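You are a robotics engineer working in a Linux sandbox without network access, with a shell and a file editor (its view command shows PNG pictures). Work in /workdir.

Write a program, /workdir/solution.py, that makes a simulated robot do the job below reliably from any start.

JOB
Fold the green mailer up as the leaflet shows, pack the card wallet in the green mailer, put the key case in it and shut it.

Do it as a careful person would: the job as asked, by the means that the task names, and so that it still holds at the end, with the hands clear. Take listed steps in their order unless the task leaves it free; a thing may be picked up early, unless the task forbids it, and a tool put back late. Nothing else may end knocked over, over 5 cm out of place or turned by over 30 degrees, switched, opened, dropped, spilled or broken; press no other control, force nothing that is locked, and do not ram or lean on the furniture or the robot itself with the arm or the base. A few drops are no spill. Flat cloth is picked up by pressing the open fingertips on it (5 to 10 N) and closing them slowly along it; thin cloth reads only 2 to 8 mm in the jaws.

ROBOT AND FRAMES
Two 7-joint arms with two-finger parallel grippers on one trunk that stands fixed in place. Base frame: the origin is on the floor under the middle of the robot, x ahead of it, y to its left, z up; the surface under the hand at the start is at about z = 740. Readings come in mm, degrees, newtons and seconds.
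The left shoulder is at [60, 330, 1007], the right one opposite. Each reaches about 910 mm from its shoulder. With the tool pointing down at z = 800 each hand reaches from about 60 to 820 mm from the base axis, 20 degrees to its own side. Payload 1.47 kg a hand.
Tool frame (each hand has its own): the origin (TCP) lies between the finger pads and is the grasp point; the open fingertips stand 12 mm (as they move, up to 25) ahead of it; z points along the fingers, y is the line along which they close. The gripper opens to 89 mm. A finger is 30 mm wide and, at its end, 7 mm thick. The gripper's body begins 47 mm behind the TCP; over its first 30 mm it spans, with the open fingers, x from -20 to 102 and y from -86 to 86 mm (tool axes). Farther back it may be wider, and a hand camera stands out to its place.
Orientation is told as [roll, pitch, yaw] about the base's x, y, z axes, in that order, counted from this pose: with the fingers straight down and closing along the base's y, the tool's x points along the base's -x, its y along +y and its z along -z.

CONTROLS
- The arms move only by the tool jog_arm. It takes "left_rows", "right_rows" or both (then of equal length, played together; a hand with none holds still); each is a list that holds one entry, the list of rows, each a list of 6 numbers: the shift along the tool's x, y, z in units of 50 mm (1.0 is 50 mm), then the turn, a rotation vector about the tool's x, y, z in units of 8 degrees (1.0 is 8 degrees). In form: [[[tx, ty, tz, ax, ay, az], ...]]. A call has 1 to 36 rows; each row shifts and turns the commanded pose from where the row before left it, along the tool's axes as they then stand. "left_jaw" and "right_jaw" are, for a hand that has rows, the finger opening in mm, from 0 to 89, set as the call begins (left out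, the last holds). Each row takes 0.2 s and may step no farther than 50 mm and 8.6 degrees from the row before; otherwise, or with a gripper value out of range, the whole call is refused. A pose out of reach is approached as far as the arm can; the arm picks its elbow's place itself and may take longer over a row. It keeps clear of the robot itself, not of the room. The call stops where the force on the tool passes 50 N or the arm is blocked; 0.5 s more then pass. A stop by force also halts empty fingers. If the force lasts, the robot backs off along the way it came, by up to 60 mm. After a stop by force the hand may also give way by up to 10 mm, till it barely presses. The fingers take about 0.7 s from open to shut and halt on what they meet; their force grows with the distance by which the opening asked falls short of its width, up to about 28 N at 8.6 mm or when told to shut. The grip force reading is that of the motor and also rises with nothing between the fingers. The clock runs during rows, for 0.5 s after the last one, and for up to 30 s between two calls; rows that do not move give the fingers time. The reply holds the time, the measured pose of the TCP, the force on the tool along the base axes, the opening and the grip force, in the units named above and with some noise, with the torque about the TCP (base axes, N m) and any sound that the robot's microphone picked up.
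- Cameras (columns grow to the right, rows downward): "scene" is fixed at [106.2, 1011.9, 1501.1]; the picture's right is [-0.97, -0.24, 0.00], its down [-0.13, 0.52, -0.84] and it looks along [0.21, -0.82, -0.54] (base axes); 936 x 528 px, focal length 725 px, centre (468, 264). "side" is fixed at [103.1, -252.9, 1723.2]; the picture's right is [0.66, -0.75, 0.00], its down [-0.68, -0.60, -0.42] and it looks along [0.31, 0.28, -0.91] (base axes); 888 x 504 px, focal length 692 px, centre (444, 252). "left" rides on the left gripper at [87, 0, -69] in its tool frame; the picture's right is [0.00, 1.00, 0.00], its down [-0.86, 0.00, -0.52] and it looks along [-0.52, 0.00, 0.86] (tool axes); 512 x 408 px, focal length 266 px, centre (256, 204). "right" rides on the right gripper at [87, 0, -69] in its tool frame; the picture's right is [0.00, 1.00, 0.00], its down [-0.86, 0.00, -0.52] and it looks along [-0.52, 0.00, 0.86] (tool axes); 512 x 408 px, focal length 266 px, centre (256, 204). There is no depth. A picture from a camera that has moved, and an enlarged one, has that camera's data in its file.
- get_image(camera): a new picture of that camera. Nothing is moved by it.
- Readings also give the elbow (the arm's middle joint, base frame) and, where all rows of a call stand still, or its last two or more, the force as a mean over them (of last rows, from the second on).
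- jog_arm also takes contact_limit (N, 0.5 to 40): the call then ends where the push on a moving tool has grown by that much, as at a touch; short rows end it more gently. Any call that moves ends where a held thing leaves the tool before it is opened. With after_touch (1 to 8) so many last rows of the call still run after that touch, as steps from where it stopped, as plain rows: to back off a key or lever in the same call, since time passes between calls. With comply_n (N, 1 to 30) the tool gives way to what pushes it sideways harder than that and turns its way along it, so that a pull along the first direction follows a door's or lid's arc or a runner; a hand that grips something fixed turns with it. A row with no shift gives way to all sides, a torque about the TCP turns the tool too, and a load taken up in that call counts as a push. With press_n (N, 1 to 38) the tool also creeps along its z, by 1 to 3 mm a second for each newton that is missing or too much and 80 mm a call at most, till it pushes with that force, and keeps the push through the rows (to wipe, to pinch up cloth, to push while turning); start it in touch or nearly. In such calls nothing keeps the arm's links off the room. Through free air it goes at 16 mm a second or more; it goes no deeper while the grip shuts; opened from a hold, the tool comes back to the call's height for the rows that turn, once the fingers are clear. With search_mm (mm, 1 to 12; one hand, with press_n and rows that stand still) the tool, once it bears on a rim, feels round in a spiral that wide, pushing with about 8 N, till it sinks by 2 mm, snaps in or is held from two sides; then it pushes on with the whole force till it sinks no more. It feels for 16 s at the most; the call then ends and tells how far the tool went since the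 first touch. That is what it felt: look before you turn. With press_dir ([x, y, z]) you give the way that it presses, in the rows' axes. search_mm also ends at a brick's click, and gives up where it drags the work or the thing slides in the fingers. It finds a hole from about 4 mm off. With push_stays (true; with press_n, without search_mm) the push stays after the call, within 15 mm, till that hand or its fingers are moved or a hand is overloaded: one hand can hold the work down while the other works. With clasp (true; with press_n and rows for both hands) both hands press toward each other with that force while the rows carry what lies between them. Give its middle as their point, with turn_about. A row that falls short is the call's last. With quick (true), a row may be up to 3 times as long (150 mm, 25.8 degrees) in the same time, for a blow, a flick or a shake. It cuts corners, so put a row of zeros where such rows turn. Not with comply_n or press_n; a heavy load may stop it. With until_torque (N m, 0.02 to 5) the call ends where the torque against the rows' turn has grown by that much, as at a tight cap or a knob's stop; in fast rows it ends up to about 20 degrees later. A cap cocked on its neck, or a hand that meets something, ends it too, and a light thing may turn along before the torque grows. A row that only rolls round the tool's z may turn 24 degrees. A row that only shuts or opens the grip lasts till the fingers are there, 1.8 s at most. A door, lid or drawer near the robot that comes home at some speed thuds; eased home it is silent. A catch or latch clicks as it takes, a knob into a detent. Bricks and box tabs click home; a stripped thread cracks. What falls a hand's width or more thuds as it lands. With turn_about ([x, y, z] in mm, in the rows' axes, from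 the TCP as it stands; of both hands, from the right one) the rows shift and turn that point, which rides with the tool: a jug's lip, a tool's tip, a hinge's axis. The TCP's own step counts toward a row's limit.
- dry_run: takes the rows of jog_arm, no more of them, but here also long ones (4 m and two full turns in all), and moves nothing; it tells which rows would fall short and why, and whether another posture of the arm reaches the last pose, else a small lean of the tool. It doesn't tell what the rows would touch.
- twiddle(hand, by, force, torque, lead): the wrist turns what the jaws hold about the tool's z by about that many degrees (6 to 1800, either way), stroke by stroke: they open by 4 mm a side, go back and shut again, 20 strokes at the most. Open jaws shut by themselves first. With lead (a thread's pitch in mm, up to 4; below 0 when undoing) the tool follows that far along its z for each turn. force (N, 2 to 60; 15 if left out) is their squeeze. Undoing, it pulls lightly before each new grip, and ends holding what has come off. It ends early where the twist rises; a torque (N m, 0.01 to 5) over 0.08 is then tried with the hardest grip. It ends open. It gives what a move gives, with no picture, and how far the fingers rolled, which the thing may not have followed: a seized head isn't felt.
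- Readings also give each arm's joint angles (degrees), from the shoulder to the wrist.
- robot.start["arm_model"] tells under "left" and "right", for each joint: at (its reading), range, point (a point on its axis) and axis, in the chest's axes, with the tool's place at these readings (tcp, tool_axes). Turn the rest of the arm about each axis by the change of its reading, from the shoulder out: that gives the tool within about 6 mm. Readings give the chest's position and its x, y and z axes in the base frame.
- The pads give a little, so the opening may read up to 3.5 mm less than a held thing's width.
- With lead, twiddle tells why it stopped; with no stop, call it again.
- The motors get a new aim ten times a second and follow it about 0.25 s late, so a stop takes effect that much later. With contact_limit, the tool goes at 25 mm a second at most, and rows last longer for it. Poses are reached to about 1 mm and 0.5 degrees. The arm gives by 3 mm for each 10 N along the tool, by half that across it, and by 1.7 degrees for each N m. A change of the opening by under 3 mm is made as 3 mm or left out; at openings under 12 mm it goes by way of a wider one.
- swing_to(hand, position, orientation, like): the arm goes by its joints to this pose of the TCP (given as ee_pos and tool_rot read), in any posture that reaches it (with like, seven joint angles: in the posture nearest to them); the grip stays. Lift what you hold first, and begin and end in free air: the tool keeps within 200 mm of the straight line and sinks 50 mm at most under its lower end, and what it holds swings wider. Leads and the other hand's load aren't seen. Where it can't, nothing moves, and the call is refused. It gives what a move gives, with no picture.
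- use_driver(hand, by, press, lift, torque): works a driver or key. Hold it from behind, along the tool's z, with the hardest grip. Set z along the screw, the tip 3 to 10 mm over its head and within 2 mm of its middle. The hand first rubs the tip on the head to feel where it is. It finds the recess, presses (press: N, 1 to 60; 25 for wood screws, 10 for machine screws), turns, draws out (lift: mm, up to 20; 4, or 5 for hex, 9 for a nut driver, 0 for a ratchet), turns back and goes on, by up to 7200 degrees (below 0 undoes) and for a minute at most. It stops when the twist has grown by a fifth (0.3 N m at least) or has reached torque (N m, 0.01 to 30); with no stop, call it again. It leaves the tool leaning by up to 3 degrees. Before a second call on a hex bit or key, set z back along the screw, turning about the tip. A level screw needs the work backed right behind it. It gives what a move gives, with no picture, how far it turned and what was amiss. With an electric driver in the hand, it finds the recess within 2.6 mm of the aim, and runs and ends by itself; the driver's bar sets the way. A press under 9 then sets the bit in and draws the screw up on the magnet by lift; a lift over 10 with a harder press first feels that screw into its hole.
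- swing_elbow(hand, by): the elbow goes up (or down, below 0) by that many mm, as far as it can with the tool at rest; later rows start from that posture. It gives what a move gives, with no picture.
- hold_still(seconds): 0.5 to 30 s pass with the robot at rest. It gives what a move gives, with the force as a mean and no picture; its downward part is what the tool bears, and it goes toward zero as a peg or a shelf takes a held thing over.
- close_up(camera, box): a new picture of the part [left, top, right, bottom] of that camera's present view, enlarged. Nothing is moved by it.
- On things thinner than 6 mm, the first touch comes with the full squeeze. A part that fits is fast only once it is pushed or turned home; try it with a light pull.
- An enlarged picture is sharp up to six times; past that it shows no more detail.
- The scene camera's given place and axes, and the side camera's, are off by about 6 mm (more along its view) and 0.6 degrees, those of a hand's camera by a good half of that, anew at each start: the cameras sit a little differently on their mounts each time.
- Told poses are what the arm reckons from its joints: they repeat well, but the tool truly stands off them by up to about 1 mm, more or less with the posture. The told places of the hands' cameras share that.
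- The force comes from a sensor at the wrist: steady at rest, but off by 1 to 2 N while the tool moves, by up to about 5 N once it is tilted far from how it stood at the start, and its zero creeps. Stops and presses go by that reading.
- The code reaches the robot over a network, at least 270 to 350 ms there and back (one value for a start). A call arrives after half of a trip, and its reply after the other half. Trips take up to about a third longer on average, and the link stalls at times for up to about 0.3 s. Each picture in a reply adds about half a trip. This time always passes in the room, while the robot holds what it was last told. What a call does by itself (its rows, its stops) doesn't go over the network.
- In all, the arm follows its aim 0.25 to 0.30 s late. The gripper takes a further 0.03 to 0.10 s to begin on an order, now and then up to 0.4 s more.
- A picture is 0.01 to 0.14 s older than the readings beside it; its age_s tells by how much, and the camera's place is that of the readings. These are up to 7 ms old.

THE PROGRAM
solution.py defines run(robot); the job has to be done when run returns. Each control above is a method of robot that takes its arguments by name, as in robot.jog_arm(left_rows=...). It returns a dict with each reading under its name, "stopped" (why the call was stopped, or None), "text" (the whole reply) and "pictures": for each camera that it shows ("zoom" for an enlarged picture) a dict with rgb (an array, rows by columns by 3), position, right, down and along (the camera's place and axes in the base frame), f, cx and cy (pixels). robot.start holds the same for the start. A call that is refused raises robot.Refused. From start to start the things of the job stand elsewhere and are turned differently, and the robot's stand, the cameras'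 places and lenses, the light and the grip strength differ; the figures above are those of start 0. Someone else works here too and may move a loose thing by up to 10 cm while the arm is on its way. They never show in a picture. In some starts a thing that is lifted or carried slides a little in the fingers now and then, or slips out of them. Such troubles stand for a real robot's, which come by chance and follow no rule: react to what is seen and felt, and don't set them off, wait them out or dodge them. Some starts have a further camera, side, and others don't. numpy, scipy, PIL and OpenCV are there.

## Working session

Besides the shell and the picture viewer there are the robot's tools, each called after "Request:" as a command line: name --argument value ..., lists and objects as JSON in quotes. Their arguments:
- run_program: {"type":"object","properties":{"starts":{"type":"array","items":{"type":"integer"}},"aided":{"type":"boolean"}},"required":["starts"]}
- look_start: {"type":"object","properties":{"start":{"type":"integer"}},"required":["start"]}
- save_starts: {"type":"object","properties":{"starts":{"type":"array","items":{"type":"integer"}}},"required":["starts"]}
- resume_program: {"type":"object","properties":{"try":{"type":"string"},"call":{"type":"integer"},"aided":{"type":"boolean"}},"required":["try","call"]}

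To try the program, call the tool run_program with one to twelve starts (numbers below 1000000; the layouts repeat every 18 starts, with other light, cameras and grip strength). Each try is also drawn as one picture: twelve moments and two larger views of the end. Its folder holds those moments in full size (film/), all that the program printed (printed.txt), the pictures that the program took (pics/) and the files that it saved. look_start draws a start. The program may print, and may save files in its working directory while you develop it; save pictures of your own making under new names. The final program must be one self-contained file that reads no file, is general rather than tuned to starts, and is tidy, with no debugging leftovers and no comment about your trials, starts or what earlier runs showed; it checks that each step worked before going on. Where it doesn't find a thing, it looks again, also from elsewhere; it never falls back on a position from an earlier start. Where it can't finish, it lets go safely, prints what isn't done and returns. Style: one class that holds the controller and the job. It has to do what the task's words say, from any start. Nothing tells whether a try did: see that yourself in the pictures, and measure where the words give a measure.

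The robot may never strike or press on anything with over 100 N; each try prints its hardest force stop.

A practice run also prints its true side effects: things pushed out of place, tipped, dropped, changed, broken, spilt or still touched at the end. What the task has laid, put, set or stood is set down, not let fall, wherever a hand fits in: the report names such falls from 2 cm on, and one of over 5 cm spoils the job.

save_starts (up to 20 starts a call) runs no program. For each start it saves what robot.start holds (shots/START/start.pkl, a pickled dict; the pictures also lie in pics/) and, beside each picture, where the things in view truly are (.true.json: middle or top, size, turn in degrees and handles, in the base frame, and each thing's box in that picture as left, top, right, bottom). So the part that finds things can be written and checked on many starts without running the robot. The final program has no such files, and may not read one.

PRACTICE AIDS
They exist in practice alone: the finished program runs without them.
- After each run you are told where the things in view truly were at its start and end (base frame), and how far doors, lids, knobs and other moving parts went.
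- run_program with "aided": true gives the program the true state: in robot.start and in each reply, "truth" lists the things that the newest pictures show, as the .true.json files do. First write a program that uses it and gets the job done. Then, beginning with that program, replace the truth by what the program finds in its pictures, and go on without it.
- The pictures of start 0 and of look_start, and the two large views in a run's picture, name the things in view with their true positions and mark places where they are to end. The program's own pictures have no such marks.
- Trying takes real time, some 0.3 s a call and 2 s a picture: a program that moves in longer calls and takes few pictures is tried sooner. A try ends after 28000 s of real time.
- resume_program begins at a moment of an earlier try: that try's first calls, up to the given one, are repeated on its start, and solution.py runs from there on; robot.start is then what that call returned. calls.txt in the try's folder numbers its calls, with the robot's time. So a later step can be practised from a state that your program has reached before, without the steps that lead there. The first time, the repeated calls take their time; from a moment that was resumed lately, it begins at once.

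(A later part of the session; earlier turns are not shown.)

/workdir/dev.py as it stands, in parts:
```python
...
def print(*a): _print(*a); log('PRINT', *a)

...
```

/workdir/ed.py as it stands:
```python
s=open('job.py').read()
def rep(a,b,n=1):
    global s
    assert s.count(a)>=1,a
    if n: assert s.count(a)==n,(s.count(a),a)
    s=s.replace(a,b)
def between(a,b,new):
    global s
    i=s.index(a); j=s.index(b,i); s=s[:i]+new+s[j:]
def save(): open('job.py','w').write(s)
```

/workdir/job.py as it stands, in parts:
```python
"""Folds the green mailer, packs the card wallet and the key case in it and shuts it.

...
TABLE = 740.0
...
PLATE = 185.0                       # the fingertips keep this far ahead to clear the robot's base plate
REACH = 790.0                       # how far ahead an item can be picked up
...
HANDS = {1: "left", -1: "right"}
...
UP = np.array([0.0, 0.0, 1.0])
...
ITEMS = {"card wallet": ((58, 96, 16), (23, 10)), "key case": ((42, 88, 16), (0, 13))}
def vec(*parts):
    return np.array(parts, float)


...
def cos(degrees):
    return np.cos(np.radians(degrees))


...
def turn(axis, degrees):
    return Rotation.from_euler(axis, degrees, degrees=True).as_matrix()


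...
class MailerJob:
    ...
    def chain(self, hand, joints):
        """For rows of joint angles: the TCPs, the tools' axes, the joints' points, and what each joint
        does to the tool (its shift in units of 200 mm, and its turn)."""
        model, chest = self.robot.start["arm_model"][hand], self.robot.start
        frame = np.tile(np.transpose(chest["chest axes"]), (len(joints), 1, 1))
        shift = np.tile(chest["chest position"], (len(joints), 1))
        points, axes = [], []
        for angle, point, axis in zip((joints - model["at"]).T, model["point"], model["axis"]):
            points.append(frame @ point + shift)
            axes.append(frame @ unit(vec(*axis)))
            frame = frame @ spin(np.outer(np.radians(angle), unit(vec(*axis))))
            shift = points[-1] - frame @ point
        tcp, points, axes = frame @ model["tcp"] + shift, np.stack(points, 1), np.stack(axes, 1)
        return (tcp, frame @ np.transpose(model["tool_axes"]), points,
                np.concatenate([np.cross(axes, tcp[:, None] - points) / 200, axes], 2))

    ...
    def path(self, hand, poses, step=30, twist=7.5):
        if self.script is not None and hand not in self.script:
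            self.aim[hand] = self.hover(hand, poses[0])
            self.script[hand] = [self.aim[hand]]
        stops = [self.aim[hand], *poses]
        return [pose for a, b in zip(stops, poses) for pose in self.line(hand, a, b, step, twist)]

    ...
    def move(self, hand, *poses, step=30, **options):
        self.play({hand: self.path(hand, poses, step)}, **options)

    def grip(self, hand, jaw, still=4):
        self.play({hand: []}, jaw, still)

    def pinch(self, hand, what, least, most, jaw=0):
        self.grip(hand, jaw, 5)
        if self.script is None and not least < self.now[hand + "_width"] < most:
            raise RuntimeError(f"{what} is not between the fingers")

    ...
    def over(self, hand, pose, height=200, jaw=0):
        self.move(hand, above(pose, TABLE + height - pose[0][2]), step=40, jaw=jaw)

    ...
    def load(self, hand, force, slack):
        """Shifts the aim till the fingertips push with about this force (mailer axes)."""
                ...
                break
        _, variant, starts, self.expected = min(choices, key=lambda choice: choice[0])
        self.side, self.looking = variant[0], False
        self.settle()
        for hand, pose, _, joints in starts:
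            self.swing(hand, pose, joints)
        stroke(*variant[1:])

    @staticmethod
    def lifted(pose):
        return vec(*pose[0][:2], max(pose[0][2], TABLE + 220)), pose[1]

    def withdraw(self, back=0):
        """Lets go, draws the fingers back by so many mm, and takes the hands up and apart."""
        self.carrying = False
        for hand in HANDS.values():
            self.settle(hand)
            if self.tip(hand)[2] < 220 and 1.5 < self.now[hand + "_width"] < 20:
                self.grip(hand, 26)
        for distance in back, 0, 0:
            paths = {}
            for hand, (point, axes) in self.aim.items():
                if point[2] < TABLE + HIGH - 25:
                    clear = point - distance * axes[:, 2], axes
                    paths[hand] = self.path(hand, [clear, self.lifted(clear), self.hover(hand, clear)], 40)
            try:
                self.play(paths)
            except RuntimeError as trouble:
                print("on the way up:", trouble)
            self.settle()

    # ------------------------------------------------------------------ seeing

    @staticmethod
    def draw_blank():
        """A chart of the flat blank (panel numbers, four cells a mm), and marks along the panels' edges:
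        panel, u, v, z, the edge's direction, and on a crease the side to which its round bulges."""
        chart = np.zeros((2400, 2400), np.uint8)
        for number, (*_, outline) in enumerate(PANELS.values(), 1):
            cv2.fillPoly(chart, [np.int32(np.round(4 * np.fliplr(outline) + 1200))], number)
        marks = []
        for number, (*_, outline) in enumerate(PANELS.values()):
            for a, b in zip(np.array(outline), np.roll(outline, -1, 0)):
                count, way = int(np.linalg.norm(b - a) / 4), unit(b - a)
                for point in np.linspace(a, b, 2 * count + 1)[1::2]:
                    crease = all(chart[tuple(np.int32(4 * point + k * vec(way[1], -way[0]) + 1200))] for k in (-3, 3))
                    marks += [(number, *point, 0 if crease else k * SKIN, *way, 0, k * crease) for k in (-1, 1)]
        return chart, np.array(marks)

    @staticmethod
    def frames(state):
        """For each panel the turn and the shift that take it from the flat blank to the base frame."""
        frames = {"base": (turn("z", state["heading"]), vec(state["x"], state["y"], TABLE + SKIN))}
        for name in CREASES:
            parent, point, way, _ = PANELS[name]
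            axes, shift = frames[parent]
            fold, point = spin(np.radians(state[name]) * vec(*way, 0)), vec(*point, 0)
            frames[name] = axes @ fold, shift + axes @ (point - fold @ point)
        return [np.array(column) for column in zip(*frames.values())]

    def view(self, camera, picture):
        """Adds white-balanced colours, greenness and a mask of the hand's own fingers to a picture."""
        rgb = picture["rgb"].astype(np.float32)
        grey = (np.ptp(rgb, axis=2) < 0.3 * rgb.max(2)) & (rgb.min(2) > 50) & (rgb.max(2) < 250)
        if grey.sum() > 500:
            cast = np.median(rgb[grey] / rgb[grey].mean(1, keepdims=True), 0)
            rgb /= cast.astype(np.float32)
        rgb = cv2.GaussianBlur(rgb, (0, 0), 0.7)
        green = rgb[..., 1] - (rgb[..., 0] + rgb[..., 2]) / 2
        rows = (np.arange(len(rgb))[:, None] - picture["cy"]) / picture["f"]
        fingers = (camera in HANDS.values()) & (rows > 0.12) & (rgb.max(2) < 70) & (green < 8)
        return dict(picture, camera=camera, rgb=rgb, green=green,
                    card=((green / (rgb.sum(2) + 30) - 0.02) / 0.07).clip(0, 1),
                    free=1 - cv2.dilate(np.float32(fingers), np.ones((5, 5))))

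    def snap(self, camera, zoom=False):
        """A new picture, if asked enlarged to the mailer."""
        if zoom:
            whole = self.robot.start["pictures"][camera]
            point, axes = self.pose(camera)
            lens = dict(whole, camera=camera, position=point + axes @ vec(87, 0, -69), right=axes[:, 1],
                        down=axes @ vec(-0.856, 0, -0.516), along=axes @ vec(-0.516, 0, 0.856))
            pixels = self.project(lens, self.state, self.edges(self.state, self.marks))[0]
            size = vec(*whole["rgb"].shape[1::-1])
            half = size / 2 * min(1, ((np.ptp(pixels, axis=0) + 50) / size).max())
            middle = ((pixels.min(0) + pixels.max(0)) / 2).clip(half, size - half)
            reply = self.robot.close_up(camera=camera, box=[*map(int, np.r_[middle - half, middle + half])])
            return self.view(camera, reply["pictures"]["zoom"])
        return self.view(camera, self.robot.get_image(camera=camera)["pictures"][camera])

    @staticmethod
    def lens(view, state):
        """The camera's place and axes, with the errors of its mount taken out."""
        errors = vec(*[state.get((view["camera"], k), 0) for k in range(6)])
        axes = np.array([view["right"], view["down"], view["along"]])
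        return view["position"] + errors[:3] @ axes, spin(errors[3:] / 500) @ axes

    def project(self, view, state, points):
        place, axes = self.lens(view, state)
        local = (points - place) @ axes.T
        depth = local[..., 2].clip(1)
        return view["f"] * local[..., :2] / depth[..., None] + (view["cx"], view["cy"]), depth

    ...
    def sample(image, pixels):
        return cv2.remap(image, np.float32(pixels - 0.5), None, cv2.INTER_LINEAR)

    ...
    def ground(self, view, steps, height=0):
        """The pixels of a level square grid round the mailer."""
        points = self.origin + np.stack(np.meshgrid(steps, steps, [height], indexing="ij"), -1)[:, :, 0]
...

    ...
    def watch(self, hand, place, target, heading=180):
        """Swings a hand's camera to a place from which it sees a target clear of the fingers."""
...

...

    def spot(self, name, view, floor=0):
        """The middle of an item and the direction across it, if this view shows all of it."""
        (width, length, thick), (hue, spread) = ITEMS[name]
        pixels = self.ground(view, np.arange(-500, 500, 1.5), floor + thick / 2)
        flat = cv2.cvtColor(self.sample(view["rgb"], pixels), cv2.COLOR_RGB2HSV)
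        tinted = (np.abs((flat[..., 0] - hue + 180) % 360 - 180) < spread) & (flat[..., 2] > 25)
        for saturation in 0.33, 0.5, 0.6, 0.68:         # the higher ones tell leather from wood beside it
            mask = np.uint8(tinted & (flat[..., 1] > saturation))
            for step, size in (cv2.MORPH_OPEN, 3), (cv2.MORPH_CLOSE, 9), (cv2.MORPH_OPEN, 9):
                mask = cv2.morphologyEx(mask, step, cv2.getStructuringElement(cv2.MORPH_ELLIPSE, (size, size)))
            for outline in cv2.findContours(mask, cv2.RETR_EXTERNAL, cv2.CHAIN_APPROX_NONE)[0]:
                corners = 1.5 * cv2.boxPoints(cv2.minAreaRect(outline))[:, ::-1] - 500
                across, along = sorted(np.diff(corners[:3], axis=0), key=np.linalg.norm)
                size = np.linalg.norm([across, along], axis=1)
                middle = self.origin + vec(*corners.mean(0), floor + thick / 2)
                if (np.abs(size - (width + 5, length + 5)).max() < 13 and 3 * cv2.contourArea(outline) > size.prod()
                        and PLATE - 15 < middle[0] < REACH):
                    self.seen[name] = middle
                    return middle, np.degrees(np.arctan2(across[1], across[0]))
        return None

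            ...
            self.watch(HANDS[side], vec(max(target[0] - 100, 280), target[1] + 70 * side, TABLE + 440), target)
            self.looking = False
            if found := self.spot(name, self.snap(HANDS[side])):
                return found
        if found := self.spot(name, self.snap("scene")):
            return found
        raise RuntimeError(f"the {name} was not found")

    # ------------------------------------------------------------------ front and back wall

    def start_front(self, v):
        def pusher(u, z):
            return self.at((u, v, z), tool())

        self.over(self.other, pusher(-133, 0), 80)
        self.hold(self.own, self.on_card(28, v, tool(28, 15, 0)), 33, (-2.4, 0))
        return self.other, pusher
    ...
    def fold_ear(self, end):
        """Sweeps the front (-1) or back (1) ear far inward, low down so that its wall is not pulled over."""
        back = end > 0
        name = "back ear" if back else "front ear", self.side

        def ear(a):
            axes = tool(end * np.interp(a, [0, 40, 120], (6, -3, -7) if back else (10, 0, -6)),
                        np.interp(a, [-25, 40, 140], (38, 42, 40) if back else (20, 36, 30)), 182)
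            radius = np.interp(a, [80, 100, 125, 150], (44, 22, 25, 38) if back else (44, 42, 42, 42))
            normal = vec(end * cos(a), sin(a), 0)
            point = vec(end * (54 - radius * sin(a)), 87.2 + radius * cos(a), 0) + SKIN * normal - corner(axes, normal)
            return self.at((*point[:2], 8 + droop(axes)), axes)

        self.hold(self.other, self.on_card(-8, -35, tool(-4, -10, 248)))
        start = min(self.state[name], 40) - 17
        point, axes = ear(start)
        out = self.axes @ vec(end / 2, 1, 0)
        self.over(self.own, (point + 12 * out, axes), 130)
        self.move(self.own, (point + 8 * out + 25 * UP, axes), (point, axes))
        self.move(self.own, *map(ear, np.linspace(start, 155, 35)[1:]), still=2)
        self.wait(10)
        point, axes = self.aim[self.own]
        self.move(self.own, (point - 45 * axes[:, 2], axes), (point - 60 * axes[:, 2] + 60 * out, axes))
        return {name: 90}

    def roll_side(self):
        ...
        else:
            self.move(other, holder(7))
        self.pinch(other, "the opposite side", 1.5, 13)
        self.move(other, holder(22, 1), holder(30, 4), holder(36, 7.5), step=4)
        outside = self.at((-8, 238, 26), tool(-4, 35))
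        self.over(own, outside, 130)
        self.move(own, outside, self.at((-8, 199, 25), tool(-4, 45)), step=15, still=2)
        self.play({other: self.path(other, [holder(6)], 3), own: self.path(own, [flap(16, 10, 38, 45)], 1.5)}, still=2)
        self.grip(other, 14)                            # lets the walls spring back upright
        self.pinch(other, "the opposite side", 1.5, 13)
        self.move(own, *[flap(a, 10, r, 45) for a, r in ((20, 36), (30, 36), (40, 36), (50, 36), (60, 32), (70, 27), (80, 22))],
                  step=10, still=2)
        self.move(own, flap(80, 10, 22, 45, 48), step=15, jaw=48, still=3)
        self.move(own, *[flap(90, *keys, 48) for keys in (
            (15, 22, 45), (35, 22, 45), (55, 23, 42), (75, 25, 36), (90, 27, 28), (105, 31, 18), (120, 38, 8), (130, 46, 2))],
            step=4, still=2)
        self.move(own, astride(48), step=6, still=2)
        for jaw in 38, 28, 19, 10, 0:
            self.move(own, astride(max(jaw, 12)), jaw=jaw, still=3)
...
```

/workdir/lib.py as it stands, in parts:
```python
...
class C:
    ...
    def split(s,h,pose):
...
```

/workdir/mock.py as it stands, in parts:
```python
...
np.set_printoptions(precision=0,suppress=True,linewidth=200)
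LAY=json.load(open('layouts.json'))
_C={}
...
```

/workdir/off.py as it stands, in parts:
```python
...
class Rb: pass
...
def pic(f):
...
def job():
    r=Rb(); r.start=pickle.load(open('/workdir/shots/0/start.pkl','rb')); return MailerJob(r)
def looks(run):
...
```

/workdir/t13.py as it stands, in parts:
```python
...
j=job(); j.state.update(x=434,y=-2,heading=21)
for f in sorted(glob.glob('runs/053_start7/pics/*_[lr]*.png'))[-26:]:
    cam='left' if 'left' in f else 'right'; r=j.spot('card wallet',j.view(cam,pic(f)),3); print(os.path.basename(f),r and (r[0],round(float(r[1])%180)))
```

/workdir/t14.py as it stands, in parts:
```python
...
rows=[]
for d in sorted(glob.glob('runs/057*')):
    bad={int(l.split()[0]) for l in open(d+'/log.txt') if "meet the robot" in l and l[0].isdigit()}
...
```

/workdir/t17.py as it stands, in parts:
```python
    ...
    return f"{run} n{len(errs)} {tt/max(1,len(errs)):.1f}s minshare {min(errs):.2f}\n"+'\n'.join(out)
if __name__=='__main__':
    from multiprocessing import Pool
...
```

View /tmp/a.png

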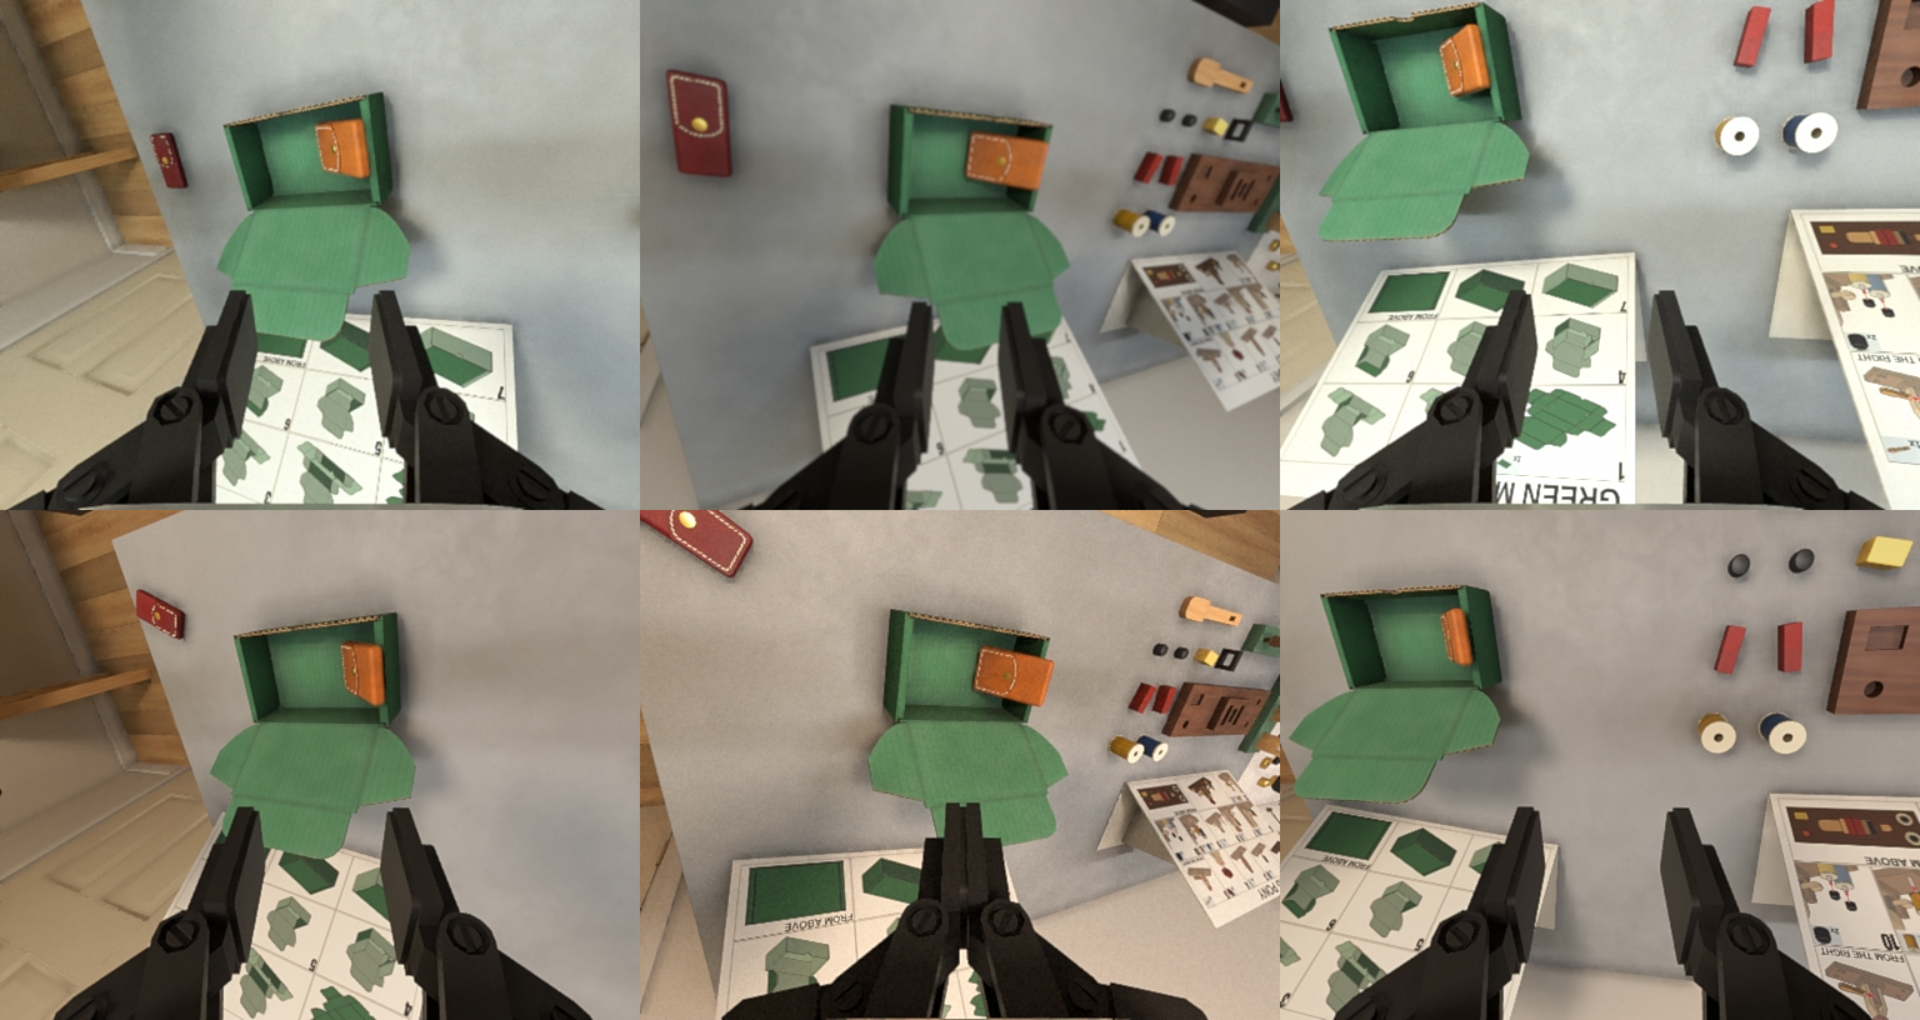

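```bash
cd /workdir && cat > e1.py <<'E'
exec(open('ed.py').read())
# revert the re-pinch; approach the ears from farther out
rep('''        self.grip(other, 14)                            # lets the walls spring back upright
        self.pinch(other, "the opposite side", 1.5, 13)
''','')
rep("self.over(self.own, (point + 12 * out, axes), 130)","self.over(self.own, (point + 45 * out, axes), 130)")
rep("self.move(self.own, (point + 8 * out + 25 * UP, axes), (point, axes))","self.move(self.own, (point + 16 * out + 30 * UP, axes), (point, axes))")
between("    def spot(self, name, view","    # ------------------------------------------------------------------ front and back wall",'''    @staticmethod
    def tint(name, rgb):
        """The saturation of the pixels that have an item's hue."""
        hue, spread = ITEMS[name][1]
        hsv = cv2.cvtColor(rgb, cv2.COLOR_RGB2HSV)
        return hsv[..., 1] * ((np.abs((hsv[..., 0] - hue + 180) % 360 - 180) < spread) & (hsv[..., 2] > 25))

    def spot(self, name, view):
        """The middle, the yaw and the pitch of an item that this view shows whole and flat on the table."""
        width, length, thick = ITEMS[name][0]
        tint = self.tint(name, self.sample(view["rgb"], self.ground(view, np.arange(-500, 500, 1.5), thick / 2)))
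        for saturation in 0.33, 0.5, 0.6, 0.68:         # the higher ones tell leather from wood beside it
            mask = np.uint8(tint > saturation)
            for step, size in (cv2.MORPH_OPEN, 3), (cv2.MORPH_CLOSE, 9), (cv2.MORPH_OPEN, 9):
                mask = cv2.morphologyEx(mask, step, cv2.getStructuringElement(cv2.MORPH_ELLIPSE, (size, size)))
            for outline in cv2.findContours(mask, cv2.RETR_EXTERNAL, cv2.CHAIN_APPROX_NONE)[0]:
                corners = 1.5 * cv2.boxPoints(cv2.minAreaRect(outline))[:, ::-1] - 500
                across, along = sorted(np.diff(corners[:3], axis=0), key=np.linalg.norm)
                size = np.linalg.norm([across, along], axis=1)
                middle = self.origin + vec(*corners.mean(0), thick / 2)
                if (np.abs(size - (width + 5, length + 5)).max() < 13 and 3 * cv2.contourArea(outline) > size.prod()
                        and PLATE - 15 < middle[0] < REACH):
                    self.seen[name] = middle
                    return middle, np.degrees(np.arctan2(across[1], across[0])), 0.0
        return None

    def locate(self, name):
        """The same for an item near where it was last seen, however it lies: fits a block to its colour
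        in both hands' pictures."""
        corners = np.array([*itertools.product((-0.5, 0.5), repeat=3)]) * ITEMS[name][0]
        maps = []
        for hand in HANDS.values():
            view = self.snap(hand)
            hiding = np.maximum(view["card"], view["rgb"].max(2) < 40)
            worth = ((self.tint(name, view["rgb"]) - 0.45) / 0.1).clip(-1, 1)
            maps.append((view, np.float32(np.maximum(worth, 0.9 * hiding - 1) * view["free"])))

        def block(x, y, floor, yaw, pitch):
            points = corners @ turn("xz", (pitch, yaw)).T
            return points + (x, y, TABLE + abs(floor) - points[:, 2].min())

        def cover(guess):
            points, total = block(*guess), -3 * abs(guess[2]) - 2 * abs(guess[4])
            for view, worth in maps:
                hull = cv2.convexHull(np.int32(8 * self.project(view, self.state, points)[0] - 4))
                mask = cv2.fillConvexPoly(np.zeros(worth.shape, np.uint8), hull, 1, cv2.LINE_8, 3)
                scale = np.linalg.norm(self.seen[name] - view["position"]) / view["f"]
                total += cv2.mean(worth, mask)[0] * cv2.countNonZero(mask) * scale ** 2
            return total

        guesses = self.random.normal([*self.seen[name][:2], 0, 0, 0], [30, 30, 10, 60, 35], (400, 5))
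        for spread in np.geomspace(1, 0.04, 14):
            best = np.array(sorted(guesses, key=cover)[-12:])
            guesses = np.r_[best, best.repeat(9, 0) + self.random.normal(0, spread * vec(8, 8, 6, 14, 16), (108, 5))]
        self.score = cover(best[-1]) / np.prod(ITEMS[name][0][:2])
        if cover(best[-1]) < 0.6 * np.prod(ITEMS[name][0][:2]):
            return None
        self.seen[name] = block(*best[-1]).mean(0)
        return self.seen[name], *best[-1, 3:]

    def find(self, name):
        """Looks for an item where it was last seen, then from where the hands are, and then all round."""
        targets = [self.origin + vec(forward, 260 * side, 0) for forward in (130, -40) for side in HANDS]
        if name in self.seen:
            targets.insert(0, self.seen[name])
            if np.linalg.norm(targets[0] - self.origin) < 190 and (found := self.locate(name)):
                return found
        for hand in HANDS.values():
            if found := self.spot(name, self.snap(hand)):
                return found
        for target in targets:
            side = 1 if target[1] > self.state["y"] else -1
            self.watch(HANDS[side], vec(max(target[0] - 100, 280), target[1] + 70 * side, TABLE + 440), target)
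            self.looking = False
            if found := self.spot(name, self.snap(HANDS[side])):
                return found
        if found := self.spot(name, self.snap("scene")):
            return found
        raise RuntimeError(f"the {name} was not found")

''')
save()
E
python3 e1.py; cat > t21.py <<'E'
"""locate() offline"""
exec(open('off.py').read())
import time
class J(MailerJob):
    def snap(s,h,zoom=False): return s.V[h]
r=Rb(); r.start=pickle.load(open('/workdir/shots/0/start.pkl','rb')); j=J(r)
def state(run): return [eval(l) for l in open(f'runs/{run}/states.txt')][-1]['state']
def test(run,files,name,seen,T,reps=3):
    j.state=state(run); j.V={h:j.view(h,pic(f'runs/{run}/pics/{f}')) for f in files for h in HANDS.values() if h in f}
    out=''
    for k in range(reps):
        j.seen[name]=vec(*seen)+np.r_[np.random.normal(0,8,2),0]; t=time.time(); f=j.locate(name)
        out+=f" | {j.score:.2f} "+(f"{f[0]-T[:3]} y{(f[1]-T[3]+90)%180-90:.0f} p{f[2]*np.sign(cos(f[1]-T[3])):.0f}" if f else 'None')
    print(run[4:],name[:3],files[0][:3],re.sub(' +',' ',out),f'{time.time()-t:.1f}s',flush=True)
if __name__=='__main__':
    test('061_start37',['385_left.png','386_right.png'],'card wallet',(429,-50,850),vec(421,-39,779,-178))
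    test('061_start44',['433_left.png','434_right.png'],'card wallet',(438,35,850),vec(437,54,784,179))
    LAY=json.load(open('layouts.json'))
    for run in sorted(glob.glob('runs/061*')+glob.glob('runs/057*')+['runs/053_start7']):
        run=run[5:]; F=sorted(glob.glob(f'runs/{run}/pics/*_[lr]*.png')); L=LAY[str(int(run.split('start')[1])%18)]
        for i,f in enumerate(F):
            c=json.load(open(f[:-4]+'.json'))
            if c['position'][2]<TABLE+230:
                o='right' if 'left' in f else 'left'; g=[x for x in F[:i] if o in x][-1]; name='card wallet' if o=='right' else 'key case'
                T=vec(*L[name]['centre'],L[name]['yaw']); aim=np.array(c['position'])+np.array(c['along'])*170
                if np.linalg.norm((aim-T[:3])[:2])<25: test(run,[os.path.basename(f),os.path.basename(g)],name,T[:3],T,2)
E
export OMP_NUM_THREADS=1 OPENBLAS_NUM_THREADS=1; python3 t21.py
```

```text
start37 car 385  | 1.16 [-2.4 -1.3 0.8] y1 p-45 | 1.15 [-1.1 0.8 -1.7] y4 p-41 | 1.12 [-1.4 -1. 0.9] y4 p-45 0.5s
start44 car 433  | 1.01 [-0.5 -5.2 1.7] y2 p-41 | 1.02 [-0.1 -1.3 -0.8] y6 p-53 | 1.02 [-0.3 -3.4 -1.1] y3 p-47 0.5s
start7 car 072  | 1.20 [ 0.8 -1. 4.8] y-1 p6 | 1.17 [ 0.5 -1.5 5.5] y-4 p6 0.5s
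start20 car 350  | 2.00 [ 1.2 -2.2 3.4] y3 p-4 | 1.89 [ 1.5 -2.4 3.4] y2 p-4 0.6s
start20 car 365  | 1.86 [-0.5 -2.5 3.7] y3 p-4 | 1.92 [-0.2 -2.3 4.1] y6 p-5 0.5s
start20 car 381  | 1.86 [ 0.5 -2.4 3.7] y4 p-4 | 1.83 [ 0.2 -2.3 4.1] y4 p-5 0.6s
start20 car 396  | 1.75 [-0.8 -1.5 2.8] y3 p-3 | 1.79 [-1.1 -0.7 2.2] y4 p-3 0.5s
start20 key 418  | 0.89 [ 1.7 -1.3 0.9] y0 p-1 | 0.90 [ 0.2 -0.6 0.8] y-2 p1 0.6s
start24 car 430  | 0.93 [ 2.1 -3.1 0.1] y0 p-0 | 0.96 [ 2.3 -2.3 0.4] y1 p0 0.5s
start25 car 075  | 1.24 [-0. -0.9 4.6] y-3 p5 | 1.26 [-0.6 -1.1 4.7] y-2 p6 0.5s
start25 car 450  | 1.12 [-1.3 -1.5 0.2] y2 p0 | 1.12 [-1.1 -1. 0.1] y3 p0 0.5s
start25 key 474  | 0.35 None | 0.35 None 0.5s
start30 car 345  | 1.28 [ 1.2 -0.8 0.1] y0 p0 | 1.30 [ 1.7 -0.6 2.3] y1 p-2 0.5s
start30 key 368  | 0.80 [ 0.9 -1.4 0.1] y-1 p0 | 0.81 [ 0.9 -1.8 0.6] y-0 p1 0.5s
start33 car 350  | 1.54 [ 1.3 -1. 0.8] y-1 p1 | 1.48 [ 0.9 -1. 2.2] y-2 p2 0.5s
start33 key 372  | 1.03 [0.2 0.5 6.2] y-3 p8 | 1.03 [0.4 0.3 6.4] y-3 p8 0.5s
start36 car 343  | 1.17 [-0.3 -1. 4.4] y1 p5 | 1.25 [ 0.1 -0.1 2.3] y0 p3 0.5s
start36 key 366  | 0.78 [ 1.3 -0.9 2.3] y-5 p-3 | 0.73 [ 1.6 -0. 3.2] y-2 p-4 0.5s
start37 car 352  | 0.64 [ 0.9 -1.6 0.5] y0 p1 | 0.63 [ 1.7 -1.8 0.2] y1 p-0 0.5s
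start39 car 352  | 1.38 [-0.7 2.7 1.6] y-1 p-2 | 1.34 [-0.6 2.9 1. ] y-1 p-1 0.5s
start39 key 377  | 0.10 None | 0.11 None 0.5s
start40 car 356  | 1.51 [ 1.4 -0.9 5.5] y2 p7 | 1.47 [ 3.2 -0.5 5.4] y3 p6 0.5s
start40 key 378  | 0.75 [-0.3 -1.2 2. ] y-4 p-2 | 0.77 [ 0.1 -0.9 1.9] y-5 p-2 0.5s
start41 car 399  | 1.21 [0.4 0.6 0.5] y-1 p-1 | 1.28 [1.8 0.9 0.5] y1 p-0 0.5s
start41 key 422  | 0.88 [-0.8 2.3 0.1] y1 p-0 | 0.86 [0.7 1.3 0.4] y-1 p0 0.5s
start41 key 438  | 0.91 [-0.4 9.1 0.2] y-7 p-0 | 0.91 [-0.2 8.7 0.2] y-4 p-0 0.5s
start44 car 384  | 1.15 [1.6 0.1 3.4] y3 p4 | 1.16 [ 0.3 -0.4 4.2] y4 p5 0.5s
start45 car 390  | 1.44 [ 2.1 -0.9 6.6] y6 p-8 | 1.46 [ 1.8 -0.1 5.3] y4 p-6 0.5s
start45 key 413  | 0.71 [ 0.8 -7.5 4.5] y-3 p6 | 0.78 [ 0.3 -7.4 4.5] y-3 p6 0.5s
start46 car 390  | 1.49 [1.1 2.9 0.3] y1 p-0 | 1.51 [1. 2.2 0.1] y2 p0 0.5s
start46 key 413  | 0.60 [0.8 1.4 0.9] y2 p1 | 0.62 [0.8 1.2 0.5] y1 p1 0.6s
start47 car 391  | 1.61 [0.2 1.2 0.7] y-2 p1 | 1.70 [-0. 2.4 5. ] y1 p6 0.5s
start47 key 414  | 0.84 [-3. -1.2 5.2] y-1 p-7 | 0.88 [-2.5 -1.3 5.4] y-0 p-7 0.5s
start53 car 073  | 1.23 [ 2.2 -1. 0.7] y-1 p0 | 1.28 [ 2. -0.8 0.4] y-0 p-0 0.5s
start53 car 397  | 0.49 None | 0.46 None 0.5s
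start53 key 419  | 0.56 None | 0.58 None 0.5s
```

```bash
cd /workdir && wc -l job.py && sed -n 1,330p job.py
```

```text
1303 job.py
"""Folds the green mailer, packs the card wallet and the key case in it and shuts it.

Creased card springs back, so every panel is bent well past its place and held there while the
other hand holds the mailer.  After each stroke both hand cameras look, and a hinged model of the
mailer is fitted to the pictures: that tells where it lies and whether the stroke worked.

Mailer axes (mm): origin on the table under the middle of the base, u toward the lid, v to the
left, z up.  Strokes are written for the left side and mirrored for the right one.
"""
import itertools
import re

import cv2
import numpy as np
from scipy.spatial.transform import Rotation

TABLE = 740.0
HIGH = 300.0                        # height over the table at which the hands swing
PLATE = 185.0                       # the fingertips keep this far ahead to clear the robot's base plate
REACH = 790.0                       # how far ahead an item can be picked up
SKIN = 1.5                          # half the thickness of the card
HANDS = {1: "left", -1: "right"}
DOWN = np.diag([-1.0, 1.0, -1.0])   # the tool's axes at zero roll, pitch and yaw
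UP = np.array([0.0, 0.0, 1.0])
# width, length and thickness; hue and its spread
ITEMS = {"card wallet": ((58, 96, 16), (23, 10)), "key case": ((42, 88, 16), (0, 13))}


def vec(*parts):
    return np.array(parts, float)


def unit(a):
    return a / np.linalg.norm(a)


def cos(degrees):
    return np.cos(np.radians(degrees))


def sin(degrees):
    return np.sin(np.radians(degrees))


def turn(axis, degrees):
    return Rotation.from_euler(axis, degrees, degrees=True).as_matrix()


def spin(vector):
    return Rotation.from_rotvec(vector).as_matrix()


def arc(a, b):
    """Rotation vector of the shortest turn from direction a to direction b."""
    axis = np.cross(a, b)
    size = np.linalg.norm(axis)
    return axis / max(size, 1e-9) * np.arctan2(size, a @ b)


def tool(lean_u=0, lean_v=0, heading=180):
    """Axes of a tool that points down, its top leaning toward u and v, its camera toward heading."""
    along = -vec(np.tan(np.radians(lean_u)), np.tan(np.radians(lean_v)), 1)
    return spin(arc(-UP, along)) @ turn("z", heading - 180) @ DOWN


def ahead(jaw):
    """How far the fingertips stand ahead of the TCP at this opening."""
    return np.interp(jaw, [0, 20, 40, 60, 75, 89], [24.3, 24.9, 24.1, 21.0, 16.9, 12.0])


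def droop(axes, jaw=0):
    """How far the lowest corner of the fingertips lies under their middle."""
    return 15 * abs(axes[2, 0]) + (jaw / 2 + 5.3) * abs(axes[2, 1])


def corner(axes, normal):
    """Where the shut fingertips first meet a face with this normal, from their middle."""
    return -axes[:, :2] @ (vec(15, 5.3) * np.tanh(normal @ axes[:, :2] / 0.15))


def above(pose, height):
    return pose[0] + height * UP, pose[1]


def blank():
    """The panels: parent, a point of the crease, its direction, and the outline on the flat blank."""
    def whole(half):
        return half + [(u, -v) for u, v in half[::-1]]

    panels = {
        "base": (None, None, None, whole([(54, 90.7), (-54, 90.7)])),
        "front": ("base", (-54, 0), (0, 1), whole(
            [(-54, 87.2), (-111, 87.2), (-111, 11.5), (-106, 10.3), (-101.5, 6), (-100, 0.1)])),
        "back": ("base", (54, 0), (0, -1), whole([(112.1, 87.2), (54, 87.2)])),
        "lid": ("back", (112.1, 0), (0, -1), whole([(216.8, 79.2), (112.1, 79.2)])),
        "tuck": ("lid", (216.8, 0), (0, -1), whole(
            [(270, 55), (268.5, 63), (264, 70), (257, 74.5), (249, 76), (216.8, 76)])),
    }
    ear = [(57, 87.2), (57, 135), (60, 139), (94, 139), (108, 113), (109.5, 87.2)]
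    wing = [(115, 79.2), (116.5, 88), (122, 99), (131, 109), (145, 120), (163, 130), (194, 129.5), (211, 79.2)]
    for side in HANDS:
        for name, parent, outline in (
                ("front ear", "front", [(-u, v) for u, v in ear]),
                ("back ear", "back", ear),
                ("wing", "lid", wing),
                ("outer", "base", [(-55.5, 90.7), (-55.5, 148.8), (55.5, 148.8), (55.5, 90.7)]),
                ("top", ("outer", side), [(-50.5, 148.8), (-50.5, 155.5), (50.5, 155.5), (50.5, 148.8)]),
                ("inner", ("top", side), [(-50.5, 155.5), (-47.5, 213), (47.5, 213), (50.5, 155.5)])):
            panels[name, side] = (parent, (0, side * outline[0][1]), (side, 0), [(u, side * v) for u, v in outline])
    return panels


PANELS = blank()
# what the pictures are asked: where the mailer lies, its creases' angles, the hand cameras' errors
PLACE = ["x", "y", "heading"]
CREASES = list(PANELS)[1:]
MOUNTS = list(itertools.product(HANDS.values(), range(6)))


class MailerJob:
    """The controller and the job.  A stroke that goes wrong raises RuntimeError."""

    def __init__(self, robot):
        self.robot = robot
        self.now = robot.start
        self.aim = {hand: self.pose(hand) for hand in HANDS.values()}
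        self.side = 1
        self.state = dict.fromkeys([*PLACE, *CREASES, *MOUNTS], 0.0)
        self.script = None          # while a stroke is rehearsed: each hand's poses
        self.carrying = False
        self.looking = False
        self.clicks = 0             # heard since a side wall was begun
        self.tries = 0              # how often the present stroke has been tried before
        self.expected = {}          # the angles at which it should leave the creases
        self.seen = {}              # where each item was last seen
        self.random = np.random.default_rng(0)
        self.chart, self.marks = self.draw_blank()

    # ------------------------------------------------------------------ frames

    @property
    def own(self):
        return HANDS[self.side]

    @property
    def other(self):
        return HANDS[-self.side]

    @property
    def axes(self):
        """The mailer's axes in the base frame, mirrored for work on the right side."""
        return turn("z", self.state["heading"]) * vec(1, self.side, 1)

    @property
    def origin(self):
        return vec(self.state["x"], self.state["y"], TABLE)

    @property
    def lid(self):
        """The lid's angle to the table: 90 upright, 180 shut."""
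        return self.state["back"] + self.state["lid"]

    def at(self, point, axes, jaw=0, part=(0, 0)):
        """The TCP pose that puts the fingertips (or a part of them, in tool x and y) on a mailer point."""
        tcp = vec(*point) - axes @ vec(*part, ahead(jaw))
        return self.origin + self.axes @ tcp, self.axes @ axes * vec(1, self.side, 1)

    def pose(self, hand):
        return vec(*self.now[hand + "_ee_pos"]), turn("xyz", self.now[hand + "_tool_rot"]) @ DOWN

    def tip(self, hand):
        """Where the fingertips are, in mailer axes."""
        point, axes = self.pose(hand)
        return (point + axes[:, 2] * ahead(self.now[hand + "_width"]) - self.origin) @ self.axes

    # ------------------------------------------------------------------ arm model

    def chain(self, hand, joints):
        """For rows of joint angles: the TCPs, the tools' axes, the joints' points, and what each joint
        does to the tool (its shift in units of 200 mm, and its turn)."""
        model, chest = self.robot.start["arm_model"][hand], self.robot.start
        frame = np.tile(np.transpose(chest["chest axes"]), (len(joints), 1, 1))
        shift = np.tile(chest["chest position"], (len(joints), 1))
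        points, axes = [], []
        for angle, point, axis in zip((joints - model["at"]).T, model["point"], model["axis"]):
            points.append(frame @ point + shift)
            axes.append(frame @ unit(vec(*axis)))
            frame = frame @ spin(np.outer(np.radians(angle), unit(vec(*axis))))
            shift = points[-1] - frame @ point
        tcp, points, axes = frame @ model["tcp"] + shift, np.stack(points, 1), np.stack(axes, 1)
        return (tcp, frame @ np.transpose(model["tool_axes"]), points,
                np.concatenate([np.cross(axes, tcp[:, None] - points) / 200, axes], 2))

    def follow(self, hand, joints, pose, rounds, wrap=False):
        """Moves rows of joint angles toward a pose as the arm does: by the least change within their range."""
        low, high = np.transpose(self.robot.start["arm_model"][hand]["range"] + vec(3, -3))
        for _ in range(rounds):
            tcp, frame, _, lever = self.chain(hand, joints)
            twist = Rotation.from_matrix(pose[1] @ frame.transpose(0, 2, 1)).as_rotvec()
            miss = np.c_[(pose[0] - tcp) / 200, twist]
            for _ in range(1 if wrap else 2):
                square = lever.transpose(0, 2, 1) @ lever + 1e-3 * np.eye(6)
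                step = np.degrees(lever @ np.linalg.solve(square, miss[..., None]))[..., 0]
                lever[((joints >= high) & (step > 0)) | ((joints <= low) & (step < 0))] = 0
            joints = joints + step * 25 / np.abs(step).max(1, keepdims=True).clip(25)
            if wrap:
                joints[:, ::2] = (joints[:, ::2] + 180) % 360 - 180
            joints = joints.clip(low, high)
        return joints, np.abs(miss).max(1)

    def strain(self, hand, joints):
        """For rows of joint angles, by how much the arm is too near a singular posture, a joint's
        limit, its own column, the table or the other arm, and the base plate."""
        low, high = np.transpose(self.robot.start["arm_model"][hand]["range"])
        tcp, frame, points, lever = self.chain(hand, joints)
        shoulder, elbow, wrist, tip = points[:, 1], points[:, 3], points[:, 5], tcp + frame[:, :, 2] * ahead(0)
        fold = np.linalg.norm(wrist - shoulder, axis=1)
        return [(0.2 - np.linalg.svd(lever, compute_uv=False)[:, -1]) * 150,
                16 - np.minimum(joints - low, high - joints).min(1),
                np.maximum((235 - fold) / 3, (220 - fold) * 1.3),
                np.maximum(1050 - elbow[:, 2], 260 - elbow[:, 1] * np.sign(shoulder[:, 1])) / 8,
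                np.minimum(PLATE - tip[:, 0], TABLE + 15 - tip[:, 2]) * 3]

    def posture(self, hand, poses):
        """The cost and the joint angles of the best posture in which to begin a run of poses."""
        seeds = self.random.uniform(
            [-90, -60, -90, 60, -170, -90, -170], [90, 90, 90, 160, 170, 120, 170], (300, 7))
        joints, miss = self.follow(hand, seeds, poses[0], 22, True)
        first = joints = joints[miss < 0.004]
        if not len(first):
            return np.inf, self.now[hand + "_joint angles"]
        worst, last = 0, None
        for pose in poses:
            if last and np.linalg.norm(pose[0] - last[0]) / 20 + np.linalg.norm(pose[1] - last[1]) / 0.2 < 1 \
                    and pose[0][2] > TABLE + 35:
                continue
            before, last = joints, pose
            joints, miss = self.follow(hand, joints, pose, 4)
            jump = np.abs(joints - before).max(1)
            worst = np.maximum(worst, [*self.strain(hand, joints), (miss - 0.006) * 1000, (jump - 40) * 0.3])
        cost = worst.sum(0) + 6 * (first[:, 5] < 0)
        contortion = np.abs(first[:, [2, 4]]).sum(1) + 4 * (-30 - first[:, 1]).clip(0)
        best = np.argmin(cost + 0.015 * contortion)
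        return cost[best], first[best]

    def give(self, hand, force):
        """How far the arm's springs let the fingertips give to a force."""
        _, frame, _, lever = (a[0] for a in self.chain(hand, np.array([self.now[hand + "_joint angles"]])))
        lever = 200 * lever[:, :3] + np.cross(lever[:, 3:], frame[:, 2] * ahead(0))
        return (lever @ force / vec(115, 115, 77, 77, 77, 62, 62) / 1e4) @ lever + 0.12 * UP * force

    # ------------------------------------------------------------------ motion

    def line(self, hand, a, b, step, twist):
        """Poses from a to b.  A wide turn takes the way round that the wrist allows."""
        vector = Rotation.from_matrix(a[1].T @ b[1]).as_rotvec()
        length, angle = np.linalg.norm(b[0] - a[0]), np.degrees(np.linalg.norm(vector))
        if angle <= 30:
            count = int(max(length / step, angle / twist) + 0.999) or 1
            return [(a[0] + (b[0] - a[0]) * k / count, a[1] @ spin(vector * k / count)) for k in range(1, count + 1)]
        outward = 1 if hand == "left" else -1
        ends = []
        for point, axes in a, b:
            tilt = arc(-UP, axes[:, 2])
            level = spin(-tilt) @ axes @ DOWN
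            wrist = point - 170 * axes[:, 2] - vec(60, 330 * outward, 0)
            least = outward * np.degrees(np.arctan2(wrist[1], wrist[0])) - 35
            yaw = outward * np.degrees(np.arctan2(level[1, 0], level[0, 0]))
            ends.append(np.r_[point, np.degrees(tilt), outward * ((yaw - least) % 360 + least)])
        count = int(max(length / step, 1.05 * np.linalg.norm((ends[1] - ends[0])[3:]) / twist)) + 1
        return [(x[:3], spin(np.radians(x[3:6])) @ turn("z", x[6]) @ DOWN) for x in np.linspace(*ends, count + 1)[1:]]

    def path(self, hand, poses, step=30, twist=7.5):
        if self.script is not None and hand not in self.script:
            self.aim[hand] = self.hover(hand, poses[0])
            self.script[hand] = [self.aim[hand]]
        stops = [self.aim[hand], *poses]
        return [pose for a, b in zip(stops, poses) for pose in self.line(hand, a, b, step, twist)]

    def settle(self, *hands):
        for hand in hands or HANDS.values():
            self.aim[hand] = self.pose(hand)

    def play(self, paths, jaw=None, still=0, **options):
        """Runs the hands through their poses, one a row, and then lets them stand for some rows."""
        if self.script is not None:
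            for hand, poses in paths.items():
                self.script[hand] += poses
                self.aim[hand] = self.script[hand][-1]
            return
        while still or any(paths.values()):
            count = max(map(len, paths.values())) + still
            paths = {hand: (poses + ([self.aim[hand]] + poses)[-1:] * count)[:count] for hand, poses in paths.items()}
            orders, done, still = {}, min(count, 36), 0
            for hand, poses in paths.items():
                orders[hand + "_rows"] = [[
                    [*map(float, (b[0] - a[0]) @ a[1] / 50),
                     *map(float, Rotation.from_matrix(a[1].T @ b[1]).as_rotvec(degrees=True) / 8)]
                    for a, b in zip([self.aim[hand]] + poses, poses[:done])]]
                if jaw is not None:
                    orders[hand + "_jaw"] = float(jaw)
            self.now = self.robot.jog_arm(**orders, **options)
            self.clicks += "".join(re.findall("heard:.*", self.now["text"])).count("click")
            self.aim.update({hand: poses[done - 1] for hand, poses in paths.items()})
            short = max(map(float, re.findall(r"short by ([\d.]+) mm", self.now["text"])), default=0)
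            why = self.now["stopped"] or ("out of reach" if short > 6 else "")
            if why or options:
                self.settle(*paths)
            if "left the tool" in why and not self.carrying:      # card that only brushed the fingers
                row = int((re.findall(r"row (\d+)", why) or [1])[0]) - 1
                paths = {hand: self.path(hand, poses[row:], 50, 8.5) for hand, poses in paths.items()}
            elif why and "contact_limit" in options and "left the tool" not in why:
                return
            elif why:
                raise RuntimeError(why)
            else:
                paths = {hand: poses[done:] for hand, poses in paths.items()}

    def move(self, hand, *poses, step=30, **options):
        self.play({hand: self.path(hand, poses, step)}, **options)

    def grip(self, hand, jaw, still=4):
        self.play({hand: []}, jaw, still)

    def pinch(self, hand, what, least, most, jaw=0):
        self.grip(hand, jaw, 5)
        if self.script is None and not least < self.now[hand + "_width"] < most:
            raise RuntimeError(f"{what} is not between the fingers")

    def wait(self, seconds):
```

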